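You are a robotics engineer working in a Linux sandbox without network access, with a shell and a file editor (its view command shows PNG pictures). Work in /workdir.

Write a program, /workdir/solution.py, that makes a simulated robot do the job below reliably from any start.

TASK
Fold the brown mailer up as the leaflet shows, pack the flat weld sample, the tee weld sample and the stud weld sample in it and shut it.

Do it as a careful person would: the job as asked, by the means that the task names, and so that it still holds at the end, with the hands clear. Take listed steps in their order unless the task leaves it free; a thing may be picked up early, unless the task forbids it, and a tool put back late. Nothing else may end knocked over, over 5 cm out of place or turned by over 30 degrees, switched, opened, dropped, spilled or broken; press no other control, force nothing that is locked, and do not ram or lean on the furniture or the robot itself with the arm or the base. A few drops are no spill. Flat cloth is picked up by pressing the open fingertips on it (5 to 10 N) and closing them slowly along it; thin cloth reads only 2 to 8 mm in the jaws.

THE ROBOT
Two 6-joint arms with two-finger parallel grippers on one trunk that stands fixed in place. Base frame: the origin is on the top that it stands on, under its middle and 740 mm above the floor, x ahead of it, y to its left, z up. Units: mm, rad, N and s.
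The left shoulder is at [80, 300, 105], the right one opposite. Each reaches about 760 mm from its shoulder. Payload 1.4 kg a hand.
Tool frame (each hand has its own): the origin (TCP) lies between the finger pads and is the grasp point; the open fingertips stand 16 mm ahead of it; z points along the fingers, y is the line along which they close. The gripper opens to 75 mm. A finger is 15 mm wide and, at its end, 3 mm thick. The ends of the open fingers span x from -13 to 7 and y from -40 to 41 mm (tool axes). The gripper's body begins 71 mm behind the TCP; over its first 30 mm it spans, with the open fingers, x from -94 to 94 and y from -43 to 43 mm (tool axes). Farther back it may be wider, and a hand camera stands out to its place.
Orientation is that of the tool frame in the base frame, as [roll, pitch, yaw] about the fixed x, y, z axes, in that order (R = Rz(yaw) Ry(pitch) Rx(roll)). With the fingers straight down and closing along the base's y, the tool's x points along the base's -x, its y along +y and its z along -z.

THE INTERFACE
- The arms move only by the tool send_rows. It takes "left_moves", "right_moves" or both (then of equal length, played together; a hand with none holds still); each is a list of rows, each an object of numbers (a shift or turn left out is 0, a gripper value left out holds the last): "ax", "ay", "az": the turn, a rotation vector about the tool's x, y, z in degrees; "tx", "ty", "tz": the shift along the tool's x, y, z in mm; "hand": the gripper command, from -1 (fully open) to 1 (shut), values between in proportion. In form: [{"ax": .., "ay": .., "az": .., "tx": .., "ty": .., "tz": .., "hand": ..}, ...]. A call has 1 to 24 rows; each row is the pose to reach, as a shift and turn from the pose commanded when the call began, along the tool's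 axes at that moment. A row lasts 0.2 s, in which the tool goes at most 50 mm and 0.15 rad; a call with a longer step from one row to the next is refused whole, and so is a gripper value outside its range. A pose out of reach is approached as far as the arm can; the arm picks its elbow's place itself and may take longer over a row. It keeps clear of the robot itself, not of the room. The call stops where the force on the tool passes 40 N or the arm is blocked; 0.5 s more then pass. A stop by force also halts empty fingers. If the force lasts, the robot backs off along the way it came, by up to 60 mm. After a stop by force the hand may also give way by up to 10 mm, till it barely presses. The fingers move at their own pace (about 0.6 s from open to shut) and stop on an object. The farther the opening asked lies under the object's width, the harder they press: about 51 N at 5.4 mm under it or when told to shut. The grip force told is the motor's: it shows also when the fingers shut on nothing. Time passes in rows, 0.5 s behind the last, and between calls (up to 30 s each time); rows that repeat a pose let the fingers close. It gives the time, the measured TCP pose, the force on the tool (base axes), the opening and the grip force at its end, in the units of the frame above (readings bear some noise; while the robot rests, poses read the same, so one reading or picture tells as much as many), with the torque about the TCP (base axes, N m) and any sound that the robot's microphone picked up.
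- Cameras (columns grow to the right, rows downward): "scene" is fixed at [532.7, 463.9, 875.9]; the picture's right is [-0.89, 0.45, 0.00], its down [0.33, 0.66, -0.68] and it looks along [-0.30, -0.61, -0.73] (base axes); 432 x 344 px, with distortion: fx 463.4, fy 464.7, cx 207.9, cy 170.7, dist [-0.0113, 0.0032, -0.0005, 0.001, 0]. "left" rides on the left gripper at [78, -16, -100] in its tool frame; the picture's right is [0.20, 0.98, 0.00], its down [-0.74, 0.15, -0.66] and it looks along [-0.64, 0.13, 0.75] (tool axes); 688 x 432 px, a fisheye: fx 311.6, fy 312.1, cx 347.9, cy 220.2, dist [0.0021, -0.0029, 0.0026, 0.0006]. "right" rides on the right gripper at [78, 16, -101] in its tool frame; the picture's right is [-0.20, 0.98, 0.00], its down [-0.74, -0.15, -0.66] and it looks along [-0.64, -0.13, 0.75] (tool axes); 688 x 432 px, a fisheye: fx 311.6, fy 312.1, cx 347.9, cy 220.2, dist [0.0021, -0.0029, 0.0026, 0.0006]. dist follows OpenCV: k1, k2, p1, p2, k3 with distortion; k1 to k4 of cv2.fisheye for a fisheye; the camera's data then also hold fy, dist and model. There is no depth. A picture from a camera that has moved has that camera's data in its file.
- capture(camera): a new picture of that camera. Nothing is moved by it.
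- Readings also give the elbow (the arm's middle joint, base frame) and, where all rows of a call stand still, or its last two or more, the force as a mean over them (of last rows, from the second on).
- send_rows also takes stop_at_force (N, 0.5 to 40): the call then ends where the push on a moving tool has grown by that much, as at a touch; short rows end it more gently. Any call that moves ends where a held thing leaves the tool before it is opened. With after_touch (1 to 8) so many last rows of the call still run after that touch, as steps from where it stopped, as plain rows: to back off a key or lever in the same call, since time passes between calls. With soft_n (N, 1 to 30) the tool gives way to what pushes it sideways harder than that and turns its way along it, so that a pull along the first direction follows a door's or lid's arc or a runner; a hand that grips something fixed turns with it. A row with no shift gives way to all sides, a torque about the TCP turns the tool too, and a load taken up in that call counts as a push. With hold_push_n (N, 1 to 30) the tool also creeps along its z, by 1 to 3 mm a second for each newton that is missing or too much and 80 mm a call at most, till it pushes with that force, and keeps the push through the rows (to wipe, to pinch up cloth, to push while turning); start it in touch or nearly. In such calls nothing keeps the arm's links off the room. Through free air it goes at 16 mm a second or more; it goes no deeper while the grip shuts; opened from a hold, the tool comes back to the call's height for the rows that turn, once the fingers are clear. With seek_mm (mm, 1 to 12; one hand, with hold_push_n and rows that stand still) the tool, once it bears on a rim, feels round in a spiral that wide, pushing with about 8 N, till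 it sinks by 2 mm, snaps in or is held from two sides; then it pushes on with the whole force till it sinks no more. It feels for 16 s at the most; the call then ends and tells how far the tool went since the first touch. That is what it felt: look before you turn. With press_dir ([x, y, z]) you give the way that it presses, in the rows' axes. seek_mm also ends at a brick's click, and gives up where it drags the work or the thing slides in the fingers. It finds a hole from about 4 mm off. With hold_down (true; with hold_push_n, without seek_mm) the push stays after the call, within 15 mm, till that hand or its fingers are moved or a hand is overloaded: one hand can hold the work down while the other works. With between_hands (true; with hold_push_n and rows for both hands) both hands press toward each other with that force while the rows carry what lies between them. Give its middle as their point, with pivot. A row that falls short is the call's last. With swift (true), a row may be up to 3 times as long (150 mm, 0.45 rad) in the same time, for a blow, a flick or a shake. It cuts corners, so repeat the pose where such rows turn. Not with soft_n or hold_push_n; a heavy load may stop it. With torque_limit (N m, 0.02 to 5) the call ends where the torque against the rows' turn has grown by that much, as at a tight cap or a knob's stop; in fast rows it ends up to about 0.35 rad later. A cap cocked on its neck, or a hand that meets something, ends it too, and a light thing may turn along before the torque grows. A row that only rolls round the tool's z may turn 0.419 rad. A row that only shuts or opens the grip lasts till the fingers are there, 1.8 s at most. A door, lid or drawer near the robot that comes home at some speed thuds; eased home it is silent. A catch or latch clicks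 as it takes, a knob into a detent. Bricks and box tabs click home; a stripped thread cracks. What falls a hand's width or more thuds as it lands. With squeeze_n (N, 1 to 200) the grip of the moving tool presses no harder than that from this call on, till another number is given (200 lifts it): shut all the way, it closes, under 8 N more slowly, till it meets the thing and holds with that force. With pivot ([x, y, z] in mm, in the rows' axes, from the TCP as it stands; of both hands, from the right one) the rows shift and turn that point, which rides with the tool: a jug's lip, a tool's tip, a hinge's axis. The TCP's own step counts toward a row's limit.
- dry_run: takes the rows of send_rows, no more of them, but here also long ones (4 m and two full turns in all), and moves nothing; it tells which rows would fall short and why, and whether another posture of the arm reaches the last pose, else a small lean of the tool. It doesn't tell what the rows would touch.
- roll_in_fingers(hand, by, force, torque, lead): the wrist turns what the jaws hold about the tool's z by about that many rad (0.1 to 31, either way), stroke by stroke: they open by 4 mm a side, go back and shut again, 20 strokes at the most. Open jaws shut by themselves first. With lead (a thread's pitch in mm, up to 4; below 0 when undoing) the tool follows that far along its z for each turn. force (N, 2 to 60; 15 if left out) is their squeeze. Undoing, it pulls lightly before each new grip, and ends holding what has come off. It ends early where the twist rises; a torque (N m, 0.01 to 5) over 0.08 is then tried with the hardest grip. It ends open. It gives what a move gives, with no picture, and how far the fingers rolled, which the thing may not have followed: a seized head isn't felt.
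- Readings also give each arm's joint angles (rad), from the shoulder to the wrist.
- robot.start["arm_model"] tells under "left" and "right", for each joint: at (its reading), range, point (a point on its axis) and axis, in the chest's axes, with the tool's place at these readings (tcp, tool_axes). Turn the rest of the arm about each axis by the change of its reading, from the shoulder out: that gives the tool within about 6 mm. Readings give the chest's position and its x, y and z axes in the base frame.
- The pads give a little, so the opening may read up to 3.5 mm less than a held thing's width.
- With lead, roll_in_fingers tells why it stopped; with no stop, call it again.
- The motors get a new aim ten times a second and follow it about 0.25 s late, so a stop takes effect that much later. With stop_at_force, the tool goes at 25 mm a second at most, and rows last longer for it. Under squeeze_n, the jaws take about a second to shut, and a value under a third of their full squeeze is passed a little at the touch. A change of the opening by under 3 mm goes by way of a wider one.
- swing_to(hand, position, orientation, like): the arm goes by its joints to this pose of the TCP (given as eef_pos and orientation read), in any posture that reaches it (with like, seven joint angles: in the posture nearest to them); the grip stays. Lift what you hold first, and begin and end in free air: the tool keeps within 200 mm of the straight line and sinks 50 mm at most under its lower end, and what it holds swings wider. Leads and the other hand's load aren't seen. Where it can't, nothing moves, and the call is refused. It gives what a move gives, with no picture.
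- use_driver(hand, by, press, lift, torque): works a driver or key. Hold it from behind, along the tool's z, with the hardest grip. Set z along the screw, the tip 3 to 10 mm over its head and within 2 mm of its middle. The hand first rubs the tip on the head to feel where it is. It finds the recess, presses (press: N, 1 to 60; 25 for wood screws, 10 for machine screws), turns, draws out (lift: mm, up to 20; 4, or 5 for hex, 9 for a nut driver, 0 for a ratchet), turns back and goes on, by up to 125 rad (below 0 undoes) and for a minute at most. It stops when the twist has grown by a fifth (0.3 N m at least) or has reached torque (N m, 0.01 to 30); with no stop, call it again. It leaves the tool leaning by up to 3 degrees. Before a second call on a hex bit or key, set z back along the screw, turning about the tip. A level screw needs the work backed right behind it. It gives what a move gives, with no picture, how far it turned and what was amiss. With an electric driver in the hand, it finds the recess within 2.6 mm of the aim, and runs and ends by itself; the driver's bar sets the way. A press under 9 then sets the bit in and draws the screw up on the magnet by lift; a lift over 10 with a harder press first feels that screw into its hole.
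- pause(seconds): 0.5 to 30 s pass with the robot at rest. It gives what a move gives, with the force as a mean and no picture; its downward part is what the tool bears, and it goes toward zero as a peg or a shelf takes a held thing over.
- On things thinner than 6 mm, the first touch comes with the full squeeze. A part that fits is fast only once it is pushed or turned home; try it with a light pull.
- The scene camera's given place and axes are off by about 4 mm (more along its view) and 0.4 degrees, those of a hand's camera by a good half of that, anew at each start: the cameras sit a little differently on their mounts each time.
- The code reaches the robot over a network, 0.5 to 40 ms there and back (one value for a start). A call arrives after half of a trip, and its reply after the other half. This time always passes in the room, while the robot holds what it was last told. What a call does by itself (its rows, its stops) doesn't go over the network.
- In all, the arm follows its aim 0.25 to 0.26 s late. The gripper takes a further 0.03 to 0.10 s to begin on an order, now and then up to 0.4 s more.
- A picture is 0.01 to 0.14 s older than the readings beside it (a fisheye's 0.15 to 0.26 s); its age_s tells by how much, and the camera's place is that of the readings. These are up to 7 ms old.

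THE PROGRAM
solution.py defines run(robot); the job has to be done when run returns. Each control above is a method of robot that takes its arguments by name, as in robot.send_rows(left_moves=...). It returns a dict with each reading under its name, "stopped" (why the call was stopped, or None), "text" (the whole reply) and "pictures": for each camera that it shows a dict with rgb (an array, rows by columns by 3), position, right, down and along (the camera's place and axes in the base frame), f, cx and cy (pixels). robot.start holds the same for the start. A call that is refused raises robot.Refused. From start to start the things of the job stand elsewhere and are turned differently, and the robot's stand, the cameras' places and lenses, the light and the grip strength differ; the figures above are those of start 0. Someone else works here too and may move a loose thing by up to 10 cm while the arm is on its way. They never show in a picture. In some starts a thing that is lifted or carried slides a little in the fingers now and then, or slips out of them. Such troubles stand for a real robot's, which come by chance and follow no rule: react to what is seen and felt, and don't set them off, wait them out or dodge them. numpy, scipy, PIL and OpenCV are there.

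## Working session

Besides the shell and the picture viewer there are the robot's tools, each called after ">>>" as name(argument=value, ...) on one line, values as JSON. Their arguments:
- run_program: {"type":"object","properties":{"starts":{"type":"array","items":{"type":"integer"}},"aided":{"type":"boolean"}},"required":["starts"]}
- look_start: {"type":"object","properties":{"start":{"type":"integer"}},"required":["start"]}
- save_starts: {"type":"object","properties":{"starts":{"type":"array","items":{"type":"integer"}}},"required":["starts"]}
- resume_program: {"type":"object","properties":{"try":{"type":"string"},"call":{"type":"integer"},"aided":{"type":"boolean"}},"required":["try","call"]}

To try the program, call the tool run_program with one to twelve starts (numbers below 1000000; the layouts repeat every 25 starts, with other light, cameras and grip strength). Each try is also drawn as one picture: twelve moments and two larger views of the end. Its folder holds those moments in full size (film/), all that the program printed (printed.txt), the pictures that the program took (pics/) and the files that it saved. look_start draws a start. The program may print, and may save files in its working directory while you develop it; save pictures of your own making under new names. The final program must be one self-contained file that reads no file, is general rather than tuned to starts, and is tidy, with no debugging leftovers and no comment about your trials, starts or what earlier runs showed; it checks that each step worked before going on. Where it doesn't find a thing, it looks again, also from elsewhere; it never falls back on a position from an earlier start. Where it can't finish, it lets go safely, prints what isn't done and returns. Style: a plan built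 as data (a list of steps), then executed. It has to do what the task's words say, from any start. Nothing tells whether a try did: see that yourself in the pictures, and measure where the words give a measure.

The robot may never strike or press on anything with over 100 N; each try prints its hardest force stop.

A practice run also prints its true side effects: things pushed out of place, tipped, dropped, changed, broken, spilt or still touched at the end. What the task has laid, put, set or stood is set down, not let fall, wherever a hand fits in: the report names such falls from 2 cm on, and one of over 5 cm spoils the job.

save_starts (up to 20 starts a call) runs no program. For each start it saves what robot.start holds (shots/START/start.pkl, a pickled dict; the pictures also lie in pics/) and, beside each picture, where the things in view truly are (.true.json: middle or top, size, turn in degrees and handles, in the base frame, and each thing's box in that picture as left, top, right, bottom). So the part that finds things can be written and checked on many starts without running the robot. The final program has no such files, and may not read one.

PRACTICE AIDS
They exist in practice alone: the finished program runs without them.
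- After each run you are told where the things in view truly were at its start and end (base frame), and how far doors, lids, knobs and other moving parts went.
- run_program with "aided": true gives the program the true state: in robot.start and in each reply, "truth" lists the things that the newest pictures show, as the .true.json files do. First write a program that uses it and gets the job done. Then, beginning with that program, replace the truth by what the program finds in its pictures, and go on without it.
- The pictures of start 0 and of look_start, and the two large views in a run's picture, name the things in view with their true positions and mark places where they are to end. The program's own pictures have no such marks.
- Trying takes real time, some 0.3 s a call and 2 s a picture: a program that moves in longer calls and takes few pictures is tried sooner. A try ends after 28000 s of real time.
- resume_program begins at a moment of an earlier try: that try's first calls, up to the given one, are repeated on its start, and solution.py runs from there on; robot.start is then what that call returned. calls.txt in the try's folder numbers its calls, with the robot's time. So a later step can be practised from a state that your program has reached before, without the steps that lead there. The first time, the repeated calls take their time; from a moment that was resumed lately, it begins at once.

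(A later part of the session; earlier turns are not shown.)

```bash
cd /workdir; wc -l src/*.py; cat src/g_job.py
```

```text
    98 src/a_geom.py
    92 src/b_box.py
   146 src/c_arm.py
   226 src/d_rig.py
    71 src/e_view.py
   106 src/e_z_samples.py
   477 src/f_eyes.py
   573 src/g_job.py
   176 src/h_pack.py
   119 src/i_shut.py
    56 src/y_plan.py
  2140 total

# ---------------------------------------------------------------- folding

# Places (x, y, turn) at which both arms reach the mailer for each part of the work.
FOR_FLAPS, FOR_FIRST_SIDE, FOR_SECOND_SIDE = (270, 0, 90), (268, -20, 232), (268, -30, 303)
FOR_PACKING, FOR_TUCK, FOR_LID = (268, 0, 270), (264, -170, 270), (240, 0, 290)
# The (angle, spread) of a side's outer wall, top and inner wall after they have been let go.
SPRUNG, LOOSE = ((52, 4.1), (48, 3), (66, 8)), ((88, 2), (62, 3), (72, 6))
ROLLED, SEATED = ((90, 1), (80, 2), (100, 2)), ((90, 1), (91, 2), (88, 2))
# The lid after it has been let go: sprung open, shut, or ajar with the tuck flap inside.
LID_CASES = [{"lid": lid, "tuck": tuck, "back": back} for lid, tuck, back in (
    ((40, 9), (74, 5.5), (86, 3)), ((89, 2), (88, 2), (90, 1)), ((70, 3), (98, 2), (90, 1)))]
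# (how far the arm is swung outward, how far the hand is turned outward)
LOOKOUTS = (0, 90), (0, -90), (45, 70), (80, 0), (-45, -70), (60, -45), (0, 0), (-45, 45), (-80, 0)
# name: (creases, length, how far inside the crease the card is pinned, where along it that may be, the hand's lean)
FLAPS = {"front": (["front"], 61, 11, (25, -25, 50, -50), 0)}
for side, sign in (("+", 1), ("-", -1)):
    FLAPS |= {"back ear" + side: (["back ear" + side], 48, 12, (-5 * sign, -sign), 0),
              "inner" + side: (["top" + side, "inner" + side], 59.3, 2, [32 * sign], -16 * sign)}


def astride(crease, at, tilt, width, inside):
    """The inner fingertip on the parent panel by a crease, the jaws spanning the flap, tilted over it."""
    return crease @ shift(-inside, at, CARD / 2) @ fold(tilt) @ pose((width / 2, 0, 0), -UP, ALONG)


def clasp(crease, at, angle, radius):
    """The jaws about a flap, pointing at its crease."""
    return crease @ shift(0, at, 0) @ fold(angle) @ pose((radius, 0, 0), (-1, 0, 0), ALONG)


def path(here, goal):
    """Frames on the way from one place on the table to another."""
    way = np.r_[np.subtract(goal, here)[:2], wrap(goal[2] - here[2])]
    return [planar(*(here + way * part)) for part in np.linspace(0, 1, 7)]


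def on_ridge(mailer, side, outer, top, inner, tilt):
    """The closed fingertips flat on the crease above a side's inner wall, the hand tilted outward."""
    sign = int(side + "1")
    wall = mailer.but({"outer" + side: outer, "top" + side: top, "inner" + side: inner}).flap("inner" + side)
    out, _, up = (mailer.crease("outer" + side) @ fold(-tilt) @ turn((1, 0, 0), 5 * sign))[:3, :3].T
    return pose(apply(wall, (6.5, -8 * sign, -CARD / 2)) + 5.5 * out, -up, -out)


def on_side(side):
    """The closed fingertips on top of a rolled side, in the mailer's frame."""
    out = int(side + "1") * AHEAD
    return pose(82 * out + (0, -8, 63), 0.03 * out - UP, -out)


def over_side(mailer, side, outer, bend, depth=34):
    """The jaws over a side whose two walls are bent against each other, leaning clear of the lid; and their opening."""
    wall = mailer.but({"outer" + side: outer, "top" + side: bend / 2, "inner" + side: bend / 2}).flap("inner" + side)
    tilt = 90 - max(bend, 90) / 2
    out, _, up = (mailer.crease("outer" + side) @ fold(-tilt))[:3, :3].T
    finger, width = apply(wall, (depth, (depth / 2 - 23) * int(side + "1"), -CARD / 2)), 9 + 2 * depth * sind(tilt)
    return pose(finger + out * width / 2, -up, -mailer.frame[:3, 1]) @ turn(ALONG, -33), width


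def curl(crease, angle, radius, lean, facing, behind):
    """One fingertip pushes a flap round, the other is some way behind its parent panel; and the jaws' opening."""
    x, _, z = apply(fold(angle), (radius, 0, -CARD / 2))
    pad = z - np.clip((90 - angle) / 10, 0, 3)
    width = max(pad, 10) + CARD + behind
    point = (x + 5.5 * abs(sind(lean)), 0, pad - width / 2)
    return crease @ pose(point, (-cosd(lean), sind(lean), 0), facing * np.sign(lean) * ALONG), width


def on_lid(mailer, sign, back, lid, slant, radius, width, behind=0):
    """The rear fingertip on the lid's back, which it meets at a slant, the hand leaning aside; and the jaws' opening."""
    frame = mailer.but({"back": back, "lid": lid}).flap("lid") @ shift(radius, 0, -CARD / 2) @ fold(-slant)
    return frame @ pose((2.7, -20 * sign, width / 2 - behind), (-cosd(30), sign * sind(30), 0), sign * ALONG), width


def over_lid(mailer, sign, back, lid, slant, tuck=121):
    """The jaws astride the lid's front crease, the front fingertip holding the tuck flap at an angle."""
    reach, behind = 33 - slant / 9, np.interp(tuck, (95, 112), (15, 0))
    up, _, front = apply(fold(slant + tuck), (reach, 0, -CARD / 2)) - apply(fold(slant), (0, 0, -CARD / 2))
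    drop = -up / cosd(slant)
    return on_lid(mailer, sign, back, lid, slant, LID - drop, front + drop * sind(slant) + behind, behind)


class Job:
    def __init__(self, robot):
        self.rig = Rig(robot)
        self.eyes = Eyes(self.rig)
        self.eyes.state[PART["place"]] = 300, 0, 0
        self.lookouts = [(hand, bearing * out, roll * out) for bearing, roll in LOOKOUTS
                         for hand, out in zip(HANDS, (1, -1))]
        self.picked_at = None

    @property
    def mailer(self):
        return self.eyes.mailer

    def see(self, hand):
        """Looks at the mailer from where a hand stands, else from farther back and with the fixed camera."""
        rig, eyes, here = self.rig, self.eyes, self.rig.arms[hand].goal
        if eyes.look(hand):
            return
        rig.move(hand, [here @ shift(z=-45)], push=rig.push[hand], rest=1)
        eyes.disturb(8, 4)
        eyes.loosen([name for name, angle in self.mailer.angles.items() if angle > 10 or name == "lid"], 4.1)
        if not (eyes.look(hand) or eyes.look("scene") and eyes.look(hand)):
            raise Trouble("the mailer isn't where it was")

    def approach(self, hand, where, width=None, blind=False, **options):
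        """Goes to a pose near the mailer and looks, until the pose that follows from the look is at hand."""
        rig = self.rig
        for _ in range(3):
            rig.travel(hand, where(), width, **options)
            (self.eyes.look if blind else self.see)(hand)
            mm, degrees = apart(rig.arms[hand].goal, where())
            if mm < 25 and degrees < 12:
                return
        rig.travel(hand, where(), width, **options)

    def look_around(self):
        """Takes the hands to one place after another from which they see the table. Yields the hand each time."""
        rig = self.rig
        for _ in list(self.lookouts):
            hand, bearing, roll = self.lookouts.pop(0)
            self.lookouts.append((hand, bearing, roll))
            ahead = apply(turn(UP, bearing), AHEAD)
            tip = pose(rig.arms[hand].foot + 260 * ahead + 160 * UP, 0.2 * ahead - UP, -apply(turn(UP, roll), ahead))
            if rig.room(hand, [tip], ()) > 8:
                rig.make_way(hand, [tip])
                rig.travel(hand, tip, 6, over=150)
                yield hand

    def find_mailer(self):
        eyes = self.eyes
        for hand in HANDS:
            eyes.see_fingers(View(self.rig.robot.start["pictures"][hand]), hand)
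        cameras = chain(["scene"], (camera for hand in self.look_around() for camera in ("scene", hand)))
        if not any(eyes.locate(eyes.take(camera), camera, 480, 180) for camera in cameras):
            raise Trouble("the mailer isn't to be seen")
        eyes.tell_arms()

    def circle(self, hand):
        """Looks at the mailer from one side after another. Yields each time whether it was recognised."""
        rig, foot = self.rig, self.rig.arms[hand].foot
        for roll, tilt, back in ((0, 8, 70), (80, 12, 60), (0, 35, 200), (-80, 12, 60)):
            aim = apply(self.mailer.frame, (0, 40, 0))
            ahead = unit(aim - foot)
            facing = apply(turn(UP, roll), ahead)
            away = aim - back * facing - foot
            reaches = sorted(range(220, 500, 40), key=lambda reach: abs(reach - np.linalg.norm(away)))
            tips = (pose(foot + unit(away) * reach + 130 * UP, ahead * sind(lean) - UP * cosd(lean), -facing)
                    for reach in reaches for lean in (tilt, tilt + 12))
            tip = next((tip for tip in tips if rig.room(hand, [tip], (), 75) > 12), None)
            if tip is not None:
                rig.make_way(hand, [tip])
                rig.travel(hand, tip, 75, over=120)
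                yield self.eyes.look(hand)

    def survey(self, hand):
        """Looks at the mailer from several sides, which shows how far the arm's readings are off."""
        for seen in self.circle(hand):
            if seen:
                self.eyes.note_table()
        if self.eyes.unaimed(hand):
            raise Trouble("the %s hand's camera doesn't show the mailer" % hand)

    def let_go(self, hand):
        """Ends a hand's push and its grip, and draws it back and up."""
        rig, arm = self.rig, self.rig.arms[hand]
        if len(arm.load):
            rig.travel(hand, shift(z=12) @ self.picked_at, over=48)
            rig.move(hand, [self.picked_at], mm=4, rest=2)
            arm.load = POLE[:0]
        if arm.gripping:
            rig.move(hand, [arm.goal])
            rig.grip(hand, arm.width + 24)
            rig.move(hand, [arm.goal @ shift(z=-55)])
        rig.rise(hand, OVER)
        self.eyes.disturb(2, 1)

    def recover(self, creases):
        """Lets go and looks at the mailer anew, taking little for granted about these creases."""
        for hand in sorted(HANDS, key=lambda hand: self.rig.push[hand].any()):
            self.let_go(hand)
        self.eyes.disturb(8, 4)
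        self.eyes.loosen(creases, 18)
        self.eyes.look("scene")
        for hand in HANDS:
            any(self.circle(hand))

    def stand_clear(self):
        """Takes both hands away from the work."""
        for hand in sorted(HANDS, key=lambda hand: self.rig.push[hand].any()):
            self.let_go(hand)
        for hand, arm in self.rig.arms.items():
            self.rig.travel(hand, arm.aside(10), 75, over=150)

    def drag(self, goal, slack=12):
        """Takes the mailer to a place by its front wall, unless it is there. Gives whether it did."""
        for attempt in range(4):
            here = self.mailer.place
            way = np.r_[np.subtract(goal, here)[:2], wrap(goal[2] - here[2])]
            if max(np.hypot(*way[:2]), 3 * abs(way[2])) < (max(slack, 24) if attempt else slack):
                return attempt > 0
            hand = self.take_by_front(here + way / 2 if abs(way[2]) > 115 else goal)
            self.rig.grip(hand, 50)
            self.rig.rise(hand, 90)
            self.see(hand)
        raise Trouble("the mailer doesn't follow the hand")

    def take_by_front(self, goal, hands=HANDS, spots=(25, -25, 48, -48)):
        """Grips the front wall and takes the mailer to a place. Gives the hand, which holds on."""
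        rig, places = self.rig, path(self.mailer.place, goal)
        holds = {at: clasp(CREASE["front"], at, 90, 38) for at in spots}
        hand, at, flip = rig.choose({at: [place @ hold for place in places] for at, hold in holds.items()}, hands)
        rig.make_way(hand, [place @ holds[at] @ flip for place in places], self.swept(places))
        self.approach(hand, lambda: shift(z=50) @ self.mailer.frame @ holds[at] @ flip, 60)
        places = path(self.mailer.place, goal)
        radius = self.grab(hand, self.mailer.crease("front") @ shift(y=at), flip, self.mailer.angles["front"], 61)
        if not 1 < rig.arms[hand].width < 4.5:
            raise Trouble("the %s hand has missed the front wall" % hand)
        hold = clasp(CREASE["front"], at, 90, radius) @ flip
        before = rig.arms[hand].tip()
        rig.move(hand, [shift(z=2) @ place @ hold for place in places[1:]] + [places[-1] @ hold], mm=22, degrees=5,
                 rest=1)
        self.eyes.carried(rig.arms[hand].tip() @ inverse(before))
        self.eyes.tell_arms()
        return hand

    def hold_front(self, hand, goal):
        """Takes the mailer to a place by its front wall and holds it down there."""
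        self.take_by_front(goal, [hand], [48 * self.rig.arms[hand].side])
        self.rig.move(hand, [self.rig.arms[hand].tip()], push=-14 * UP, rest=1)

    def raise_flap(self, name, wanted, place=None, hands=HANDS):
        """Prises a flat flap up with one hand and creases it, so that it stands by itself."""
        rig, (names, length, inside, spots, lean) = self.rig, FLAPS[name]
        ends, hand = (151, 143, 132, 120) if wanted > 32 else (90,), None

        def bent():
            return sum(self.mailer.angles[n] for n in names)

        for attempt in range(8):
            if bent() > wanted:
                return
            if place and self.drag(place, 22) or not hand:
                crease = self.mailer.crease(name)
                ways = {(at, end): [tip @ turn(ALONG, lean) for tip in (
                    astride(crease, at, -3, 75, inside), astride(crease, at, 46, 55, inside),
                    clasp(crease, at, 90, length - 20), clasp(crease, at, end, length - 20))]
                    for end in ends if end > wanted + 55 for at in spots}
                hand, (at, end), flip = rig.choose(ways, hands, names)
                rig.make_way(hand, [tip @ flip for tip in ways[at, end]])
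                flip = turn(ALONG, lean) @ flip
                self.approach(hand, lambda: shift(z=70) @ astride(self.mailer.crease(name), at, 0, 75, 10) @ flip, 75)
            crease = self.mailer.but(dict.fromkeys(names, 0)).crease(name) @ shift(y=at)
            if bent() < 32:
                guess = self.prise(hand, crease, flip, bent(), length, inside)
                self.eyes.loosen(names[:-1], 3)
            else:
                guess = self.overfold(hand, crease, flip, bent(), length, end)
            self.eyes.expect(name, guess, 8 if guess < 60 else 14)
            if name == "front" and guess > 70:
                for ear in ("front ear+", "front ear-"):
                    self.eyes.expect(ear, -12, 5)
            self.eyes.disturb(5, 1.5)
            rig.move(hand, [shift(z=45 + 0.5 * guess) @ astride(crease, 0, 0, 75, 5) @ flip], 75)
            self.see(hand)
        raise Trouble("the %s doesn't stay up" % name)

    def prise(self, hand, crease, flip, angle, length, inside):
        """One finger pins the card by the crease and the other lifts the flap's edge. Gives the likely set."""
        rig, arm, down = self.rig, self.rig.arms[hand], -19 * UP
        reach = length * cosd(angle)
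        inside = min(inside, 69.5 - reach)
        opening = min(75, reach + inside + 7)

        def at(tilt, width):
            return astride(crease, 0, tilt, width, inside) @ flip

        rig.move(hand, [shift(z=10 + length * sind(angle)) @ at(-3, opening)], opening, rest=1)
< truncated lines 294-296 >
...g)], push=down, mm=4, rest=1)
        shut = reach - 18
        rig.grip(hand, shut, 14 if angle < 12 else 10)
        for tilt in (20, 33, 46) if angle < 12 else (25, 46):
            rig.move(hand, [at(tilt, arm.width)], push=down, degrees=3)
            if arm.width < shut + 4:
                break
        else:
            rig.wait(6)
        rig.move(hand, [arm.goal], push=0.4 * down)
        widths = np.linspace(arm.width, 75, int((75 - arm.width) / 4) + 2)[1:]
        rig.move(hand, [at(tilt, width) for width in widths], widths, push=0.4 * down, rest=1, squeeze_n=200)
        rig.move(hand, [shift(z=15) @ at(tilt, 75)])
        return 0.6 * (angle + tilt) - 3

    def grab(self, hand, crease, flip, angle, length):
        """Closes the rising jaws on a slanting flap's end, which stands it up. Gives the radius of the grip."""
        rig, arm, angle = self.rig, self.rig.arms[hand], min(angle, 88)

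        def at(slant, overlap):
            tip = length * sind(slant) - overlap
            middle = (tip * cosd(slant) / sind(slant) + length * cosd(slant)) / 2
            return crease @ pose((middle, 0, tip), -UP, ALONG) @ flip

        height = max(4, length * sind(angle) - 22)
        slants = np.linspace(angle, 90, 60)
        spans = 2.5 + (length * sind(slants) - height) * cosd(slants) / sind(slants)
        overlap = length * sind(angle) - height
        rig.move(hand, [shift(z=overlap + 8) @ at(angle, overlap), at(angle, overlap)],
                 np.clip(spans[0] + 24, 42, 75), rest=1)
        width = rig.grip(hand, max(0, spans[0] - 9), 9)
        slant = slants[np.abs(spans - width).argmin()]
        overlap = min(26, length * sind(slant) - height)
        widths = np.linspace(max(width, 3), 3, int(width / 3.5) + 2)[1:]
        tips = [at(np.degrees(np.arctan2(overlap, width - 3)), overlap) for width in widths]
        rig.move(hand, tips, np.maximum(widths - 5, 0), mm=8, squeeze_n=16)
        for _ in range(3):
            if not 3.4 < rig.grip(hand, 0) < 12:
                break
            rig.move(hand, [shift(z=3) @ arm.goal], rest=1)
            overlap -= 3
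        return length - overlap

    def overfold(self, hand, crease, flip, angle, length, end):
        """Folds a flap far over between the jaws and holds it till its crease has set. Gives the likely set."""
        rig = self.rig
        radius = self.grab(hand, crease, flip, angle, length)
        caught = 1.2 < rig.arms[hand].width < 3.9
        if caught:
            arc = [clasp(crease, 0, a, radius) @ flip for a in np.linspace(90, end, 5)]
            rig.move(hand, arc[1:], degrees=5.1)
            rig.wait(14)
            rig.move(hand, arc[-2::-1], degrees=7.7)
        rig.grip(hand, 50)
        rig.rise(hand, length + 15)
        return 0.58 * end if caught else angle + 5

    def pin(self, hand, side):
        """Holds the mailer down with a hand's closed fingertips on a flat side."""
        rig, out = self.rig, int(side + "1") * AHEAD
        spot = pose(128 * out + (0, 20, CARD + 2), -UP * cosd(28) - out * sind(28), out)
        rig.rise(other(hand), OVER)
        rig.make_way(hand, [self.mailer.frame @ spot])
        self.approach(hand, lambda: shift(z=90) @ self.mailer.frame @ spot, 0)
        rig.move(hand, [shift(z=14) @ self.mailer.frame @ spot], rest=1)
        rig.settle(hand)
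        rig.move(hand, [shift(z=3) @ self.mailer.frame @ spot], mm=8)
        rig.move(hand, [self.mailer.frame @ spot], push=-22 * UP, mm=4, rest=1)

    def take_hold(self, hand, hold, width, name, thickness=CARD, **options):
        """Comes in along the fingers and grips a panel, at a pose that is worked out anew after a look."""
        rig = self.rig
        rig.make_way(hand, [hold()])
        self.approach(hand, lambda: hold() @ shift(z=-60), width, **options)
        rig.move(hand, [hold() @ shift(z=-32)], rest=1)
        rig.settle(hand)
        rig.move(hand, [hold()], mm=16, rest=1)
        if not -2 < rig.grip(hand, 0) - thickness < 3:
            raise Trouble("the %s hand has missed the %s" % (hand, name))

    def ear_hold(self, wall, side, lean, facing, angles):
        """The jaws about an ear, leaning away from its wall."""
        mailer = self.mailer.but(angles)
        ear, up = mailer.flap(wall + " ear" + side), mailer.flap(wall)[:3, 0]
        out = ear[:3, 0]
        point = ear[:3, 3] + (27 * out if wall == "back" else 31 * out + 9 * up)
        return pose(point, -up * cosd(lean) - out * sind(lean), facing * out)

    def fold_ear(self, hand, side):
        """Grips a front ear from above and turns it in far enough to stay square to its wall."""
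        rig, name = self.rig, "front ear" + side

        def hold(angle=None):
            return self.ear_hold("front", side, 22, 1, {name: max(0, self.mailer.angles[name]) if angle is None else angle})

        if self.mailer.angles[name] > 76:
            return
        self.drag(FOR_FLAPS, 20)
        self.pin(other(hand), OPPOSITE[side])
        self.take_hold(hand, hold, 50, name)
        rig.move(hand, [hold(angle) for angle in np.linspace(max(0, self.mailer.angles[name]), 153, 10)[1:]], degrees=7.7)
        rig.wait(14)
        rig.move(hand, [hold(angle) for angle in np.linspace(153, 92, 5)[1:]], degrees=7.7, rest=1)
        rig.grip(hand, 24)
        self.eyes.expect(name, 88, 12)
        self.eyes.loosen(["front"], 2)
        rig.rise(hand, 110)
        self.let_go(other(hand))
        self.see(hand)
        if self.mailer.angles[name] < 76:
            raise Trouble("the %s doesn't stay in" % name)

    def bear_down(self, hand, side, tip, force):
        """Holds the mailer down by a grip at one side, with a twist that keeps the other side on the table."""
        twisted = turn(self.mailer.frame[:3, 1], -3 * int(side + "1"), tip[:3, 3]) @ tip
        self.rig.move(hand, [twisted], push=-force * UP, rest=1)

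    def hold_back(self, hand, side):
        """Stands the back wall up by an ear and holds the mailer down with it."""
        rig, name = self.rig, "back ear" + side

        def hold(*angles):
            return self.ear_hold("back", side, 45, 1, dict(zip(("back", name), angles)))

        rig.make_way(hand, [hold(angle, 88) for angle in (0, 45, 90)])
        self.take_hold(hand, hold, 40, name)
        rig.move(hand, [hold(angle, 88) for angle in np.linspace(self.mailer.angles["back"], 90, 8)[1:]], push=-6 * UP,
                 degrees=5)
        self.bear_down(hand, side, hold(90, 76), 16)
        self.eyes.expect("back", 89, 3)
        self.eyes.expect(name, 77, 3)
        self.eyes.disturb(4, 3)
        self.eyes.tell_arms()

    def side_at(self, side, outer, inner):
        """The inner wall's frame, for the outer wall's angle and the fold between the two."""
        return self.mailer.but({"outer" + side: outer, "top" + side: 0, "inner" + side: inner}).flap("inner" + side)

    def hoist(self, hand, side):
        """Grips a side's raised edge and stands the outer wall against the ears."""
        rig, name, at = self.rig, "inner" + side, -10 * int(side + "1")
        flip = turn(UP, 180 * (side == "+")) @ turn(ALONG, -28)
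        names, length = FLAPS[name][:2]
        self.approach(hand, lambda: shift(z=80) @ astride(self.mailer.crease("top" + side), at, 0, 75, 0) @ flip, 75)
        rig.settle(hand)
        angle = sum(self.mailer.angles[n] for n in names)
        crease = self.mailer.but(dict.fromkeys(names, 0)).crease(name) @ shift(y=at)
        grip = clasp(np.eye(4), at, 0, self.grab(hand, crease, flip, angle, length)) @ flip
        if not 1.2 < rig.arms[hand].width < 3.9:
            raise Trouble("the %s hand has missed the side" % hand)
        rig.move(hand, [self.side_at(side, a, 90 - 1.08 * a) @ grip for a in (15, 30, 50, 65, 78)],
                 push=-2 * crease[:3, 0], mm=12)
        rig.wait(6)
        rig.move(hand, [self.side_at(side, a, 90 - 1.08 * a) @ grip for a in (63, 48)], mm=15)
        self.eyes.expect("outer" + side, 43)
        self.eyes.expect(name, 36, 7)
        self.eyes.disturb(2, 2)
        rig.grip(hand, 50)
        rig.move(hand, [rig.arms[hand].goal @ shift(z=-50)])

    def press_ridge(self, hand, side):
        """Pushes a side upright with the closed fingertips and bears down on it, which folds its narrow top."""
        rig, mailer = self.rig, self.mailer
        out = mailer.crease("outer" + side)[:3, 0]
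        outer, top, inner = (mailer.angles[name + side] for name in ("outer", "top", "inner"))
        rig.travel(hand, shift(*(22 * out)) @ on_ridge(mailer, side, outer, top, inner, 38), 0, over=135)
        rig.settle(hand)
        rig.move(hand, [on_ridge(mailer, side, a, top, inner, 38) for a in np.linspace(outer, 90, 5)], mm=10, rest=1)
        rig.settle(hand)
        for top, tilt, down, inward in ((2, 30, 6, 2), (7, 24, 12, 5), (25, 20, 16, 7), (45, 16, 16, 7),
                                        (65, 12, 14, 5), (85, 9, 14, 3)):
            tip = on_ridge(mailer, side, 90, top, 90 - tilt - top, tilt)
            rig.move(hand, [tip], push=-inward * out - down * UP, degrees=4, rest=1)
        rig.wait(8)
        rig.move(hand, [shift(z=10) @ tip, shift(*(30 * out + 60 * UP)) @ tip])
        self.eyes.expect("outer" + side, 52, 5)
        self.eyes.loosen(["back ear" + side, "front ear" + side], 3)
        self.eyes.expect("top" + side, 44, 4.1)
        self.eyes.loosen(["inner" + side], 4)
        self.eyes.disturb(2, 1)

    def expect_side(self, side, *cases):
        self.eyes.expect_either(*(dict(zip(("outer" + side, "top" + side, "inner" + side), case)) for case in cases))

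    def stroke(self, hand, squeeze):
        """Slides the lightly shut jaws down a side, which draws its inner wall down. Gives whether its walls have met."""
        rig, arm = self.rig, self.rig.arms[hand]
        if rig.grip(hand, 0, squeeze) < 11.5:
            rig.move(hand, [shift(z=-6) @ arm.goal], push=-21 * UP, mm=2, rest=2)
        met = rig.grip(hand, 0) < 14
        rig.wait(4 if met else 0.5)
        rig.move(hand, [arm.tip()])
        rig.grip(hand, arm.width + 6)
        return met

    def roll_in(self, hand, side):
        """Closes the jaws over a side, which rolls its inner wall in, and lets them slide down till its tab clicks."""
        rig, mailer, arm = self.rig, self.mailer, self.rig.arms[hand]
        out = mailer.crease("outer" + side)[:3, 0]
        outer, bend = mailer.angles["outer" + side], mailer.angles["top" + side] + mailer.angles["inner" + side]

        def close(bends, depths):
            ways = [over_side(mailer, side, 90, *values) for values in np.broadcast(bends, depths)]
            rig.move(hand, *zip(*ways), mm=10, rest=1)

        lifting = [over_side(mailer, side, *angles) for angles in np.linspace((outer, min(bend, 90)), (89, 92), 3)]
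        rig.travel(hand, shift(*(12 * out + 15 * UP)) @ lifting[0][0], lifting[0][1], over=135)
        rig.settle(hand)
        rig.move(hand, *zip(*lifting), mm=10, rest=1)
        close((100, 110, 120), (35, 41, 47))
        jammed, depth = True, 50
        for squeeze in (7, 5, 10, 7, 12, 5):
            if jammed:
                close([134], depth)
                rig.settle(hand)
            close((143, 151, 158, 165, 170, 174) if jammed else [174], depth)
            jammed = not self.stroke(hand, squeeze)
            depth = 55 if jammed else 50
            if "click" in rig.sounds:
                break
        close((172, 150, 130), (50, 45, 34))
        rig.move(hand, [arm.goal @ shift(z=-65)])
        if "click" in rig.sounds:
            self.expect_side(side, ROLLED)
        else:
            rig.travel(hand, shift(z=45) @ mailer.frame @ on_side(side), 60, over=110)
            self.expect_side(side, SPRUNG, LOOSE, ROLLED)
        for wall in ("back", "front"):
            self.eyes.expect(wall + " ear" + side, 90, 2)
        self.eyes.disturb(3, 2)

    def hold_side(self, hand, side, goal):
        """Takes the mailer to a place by a rolled side and holds it down there."""
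        rig, arm = self.rig, self.rig.arms[hand]
        self.take_hold(hand, lambda: over_side(self.mailer, side, 90, 180, 42)[0], 34, "side", 3 * CARD, over=110)
        places = path(self.mailer.place, goal)
        hold = inverse(places[0]) @ arm.goal
        rig.make_way(hand, [place @ hold for place in places], self.swept(places))
        before = arm.tip()
        rig.move(hand, [shift(z=1.5) @ place @ hold for place in places], mm=22, degrees=5, rest=1)
        self.eyes.carried(arm.tip() @ inverse(before), 3, 1.5)
        self.eyes.tell_arms()
        self.bear_down(hand, side, places[-1] @ hold, 14)

    def seat(self, hand, side):
        """Bears down on a rolled side with the closed fingertips, so that its tab goes into the slot."""
        rig, spot = self.rig, self.mailer.frame @ on_side(side)
        rig.make_way(hand, [spot])
        rig.travel(hand, shift(z=20) @ spot, 0, over=110)
        rig.settle(hand)
        rig.move(hand, [shift(z=4) @ spot], mm=8)
        for force in (10, 18, 26):
            rig.move(hand, [spot], push=-force * UP, mm=2, rest=2)
        rig.rise(hand, 108, 60)
        self.expect_side(side, *[SEATED] if "click" in rig.sounds else [SPRUNG, LOOSE, SEATED])

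    def rolled(self, side):
        return self.mailer.angles["outer" + side] > 84 and self.mailer.angles["inner" + side] > 85

    def fold_side(self, hand, side):
        """Stands a side up against the ears, rolls its inner wall in and presses it down till its tab clicks."""
        rig, holder = self.rig, other(hand)
        rig.sounds.clear()
        if self.rolled(OPPOSITE[side]):
            self.hold_side(holder, OPPOSITE[side], FOR_SECOND_SIDE)
        elif not self.rolled(side):
            self.drag(FOR_FIRST_SIDE)
            self.hold_back(holder, OPPOSITE[side])
        for _ in range(8):
            outer, top, seating = self.mailer.angles["outer" + side], self.mailer.angles["top" + side], self.rolled(side)
            stage = self.seat if seating else self.hoist if outer < 30 else self.press_ridge if top < 28 else self.roll_in
            try:
                stage(hand, side)
                self.see(hand)
            except Trouble as trouble:
                print("Working at a side: %s." % trouble)
                self.let_go(hand)
            if seating and self.rolled(side):
                break
        else:
            raise Trouble("the side doesn't stay rolled in")
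        if "click" not in rig.sounds:
            print("The %s hand heard no click from its side's tab." % hand)
        self.let_go(holder)
        self.eyes.expect("back", 83, 3)
        self.see(hand)

    def swept(self, places):
        """The points that the mailer's tall parts pass, as spheres."""
        tall = apply(inverse(self.mailer.frame), [point for point in outline(self.mailer) if point[2] > 40])[::4]
        return np.vstack([np.c_[apply(place, tall), np.zeros(len(tall))] for place in places])
```

```bash
cd /workdir; ls dev; cat dev/L dev/s
```

```text
L
body.py
cam.py
cheat.py
devtail.py
ed.py
expP.py
expR.py
fake
fake2
fit0.py
fit1.py
free028.pkl
g_job_047.py
geo.py
geo2.py
kfit.py
kin.py
last
lib0.py
lift_back.txt
log
mk
mk2
mont
off.py
ol.py
s
src_059
truepic.py
#!/bin/bash
# L run start from to [width]
awk -v a=$3 -v b=$4 '{n=($1=="=="?$2:$1)+0; if(n>0)c=n} c>=a&&c<=b' /workdir/runs/$1_start$2/log.txt | sed 's/  */ /g' | grep -vE "^[0-9]+ wait t[0-9]+z[0-9]+$" | cut -c1-${5:-130}
#!/bin/bash
# s [pattern-from] : summary of the newest runs, and the tail of each log
n=$(ls /workdir/runs | tail -1 | cut -c1-3)
for d in /workdir/runs/${n}_*; do echo "--- $(basename $d)"; if [ -n "$1" ]; then tail -$1 $d/log.txt | sed 's/  */ /g' | cut -c1-150; else grep -E "^==|TROUB|STOP|FAILED|GAP" $d/log.txt | sed 's/  */ /g'| cut -c1-120; fi; tail -6 $d/printed.txt; done
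```

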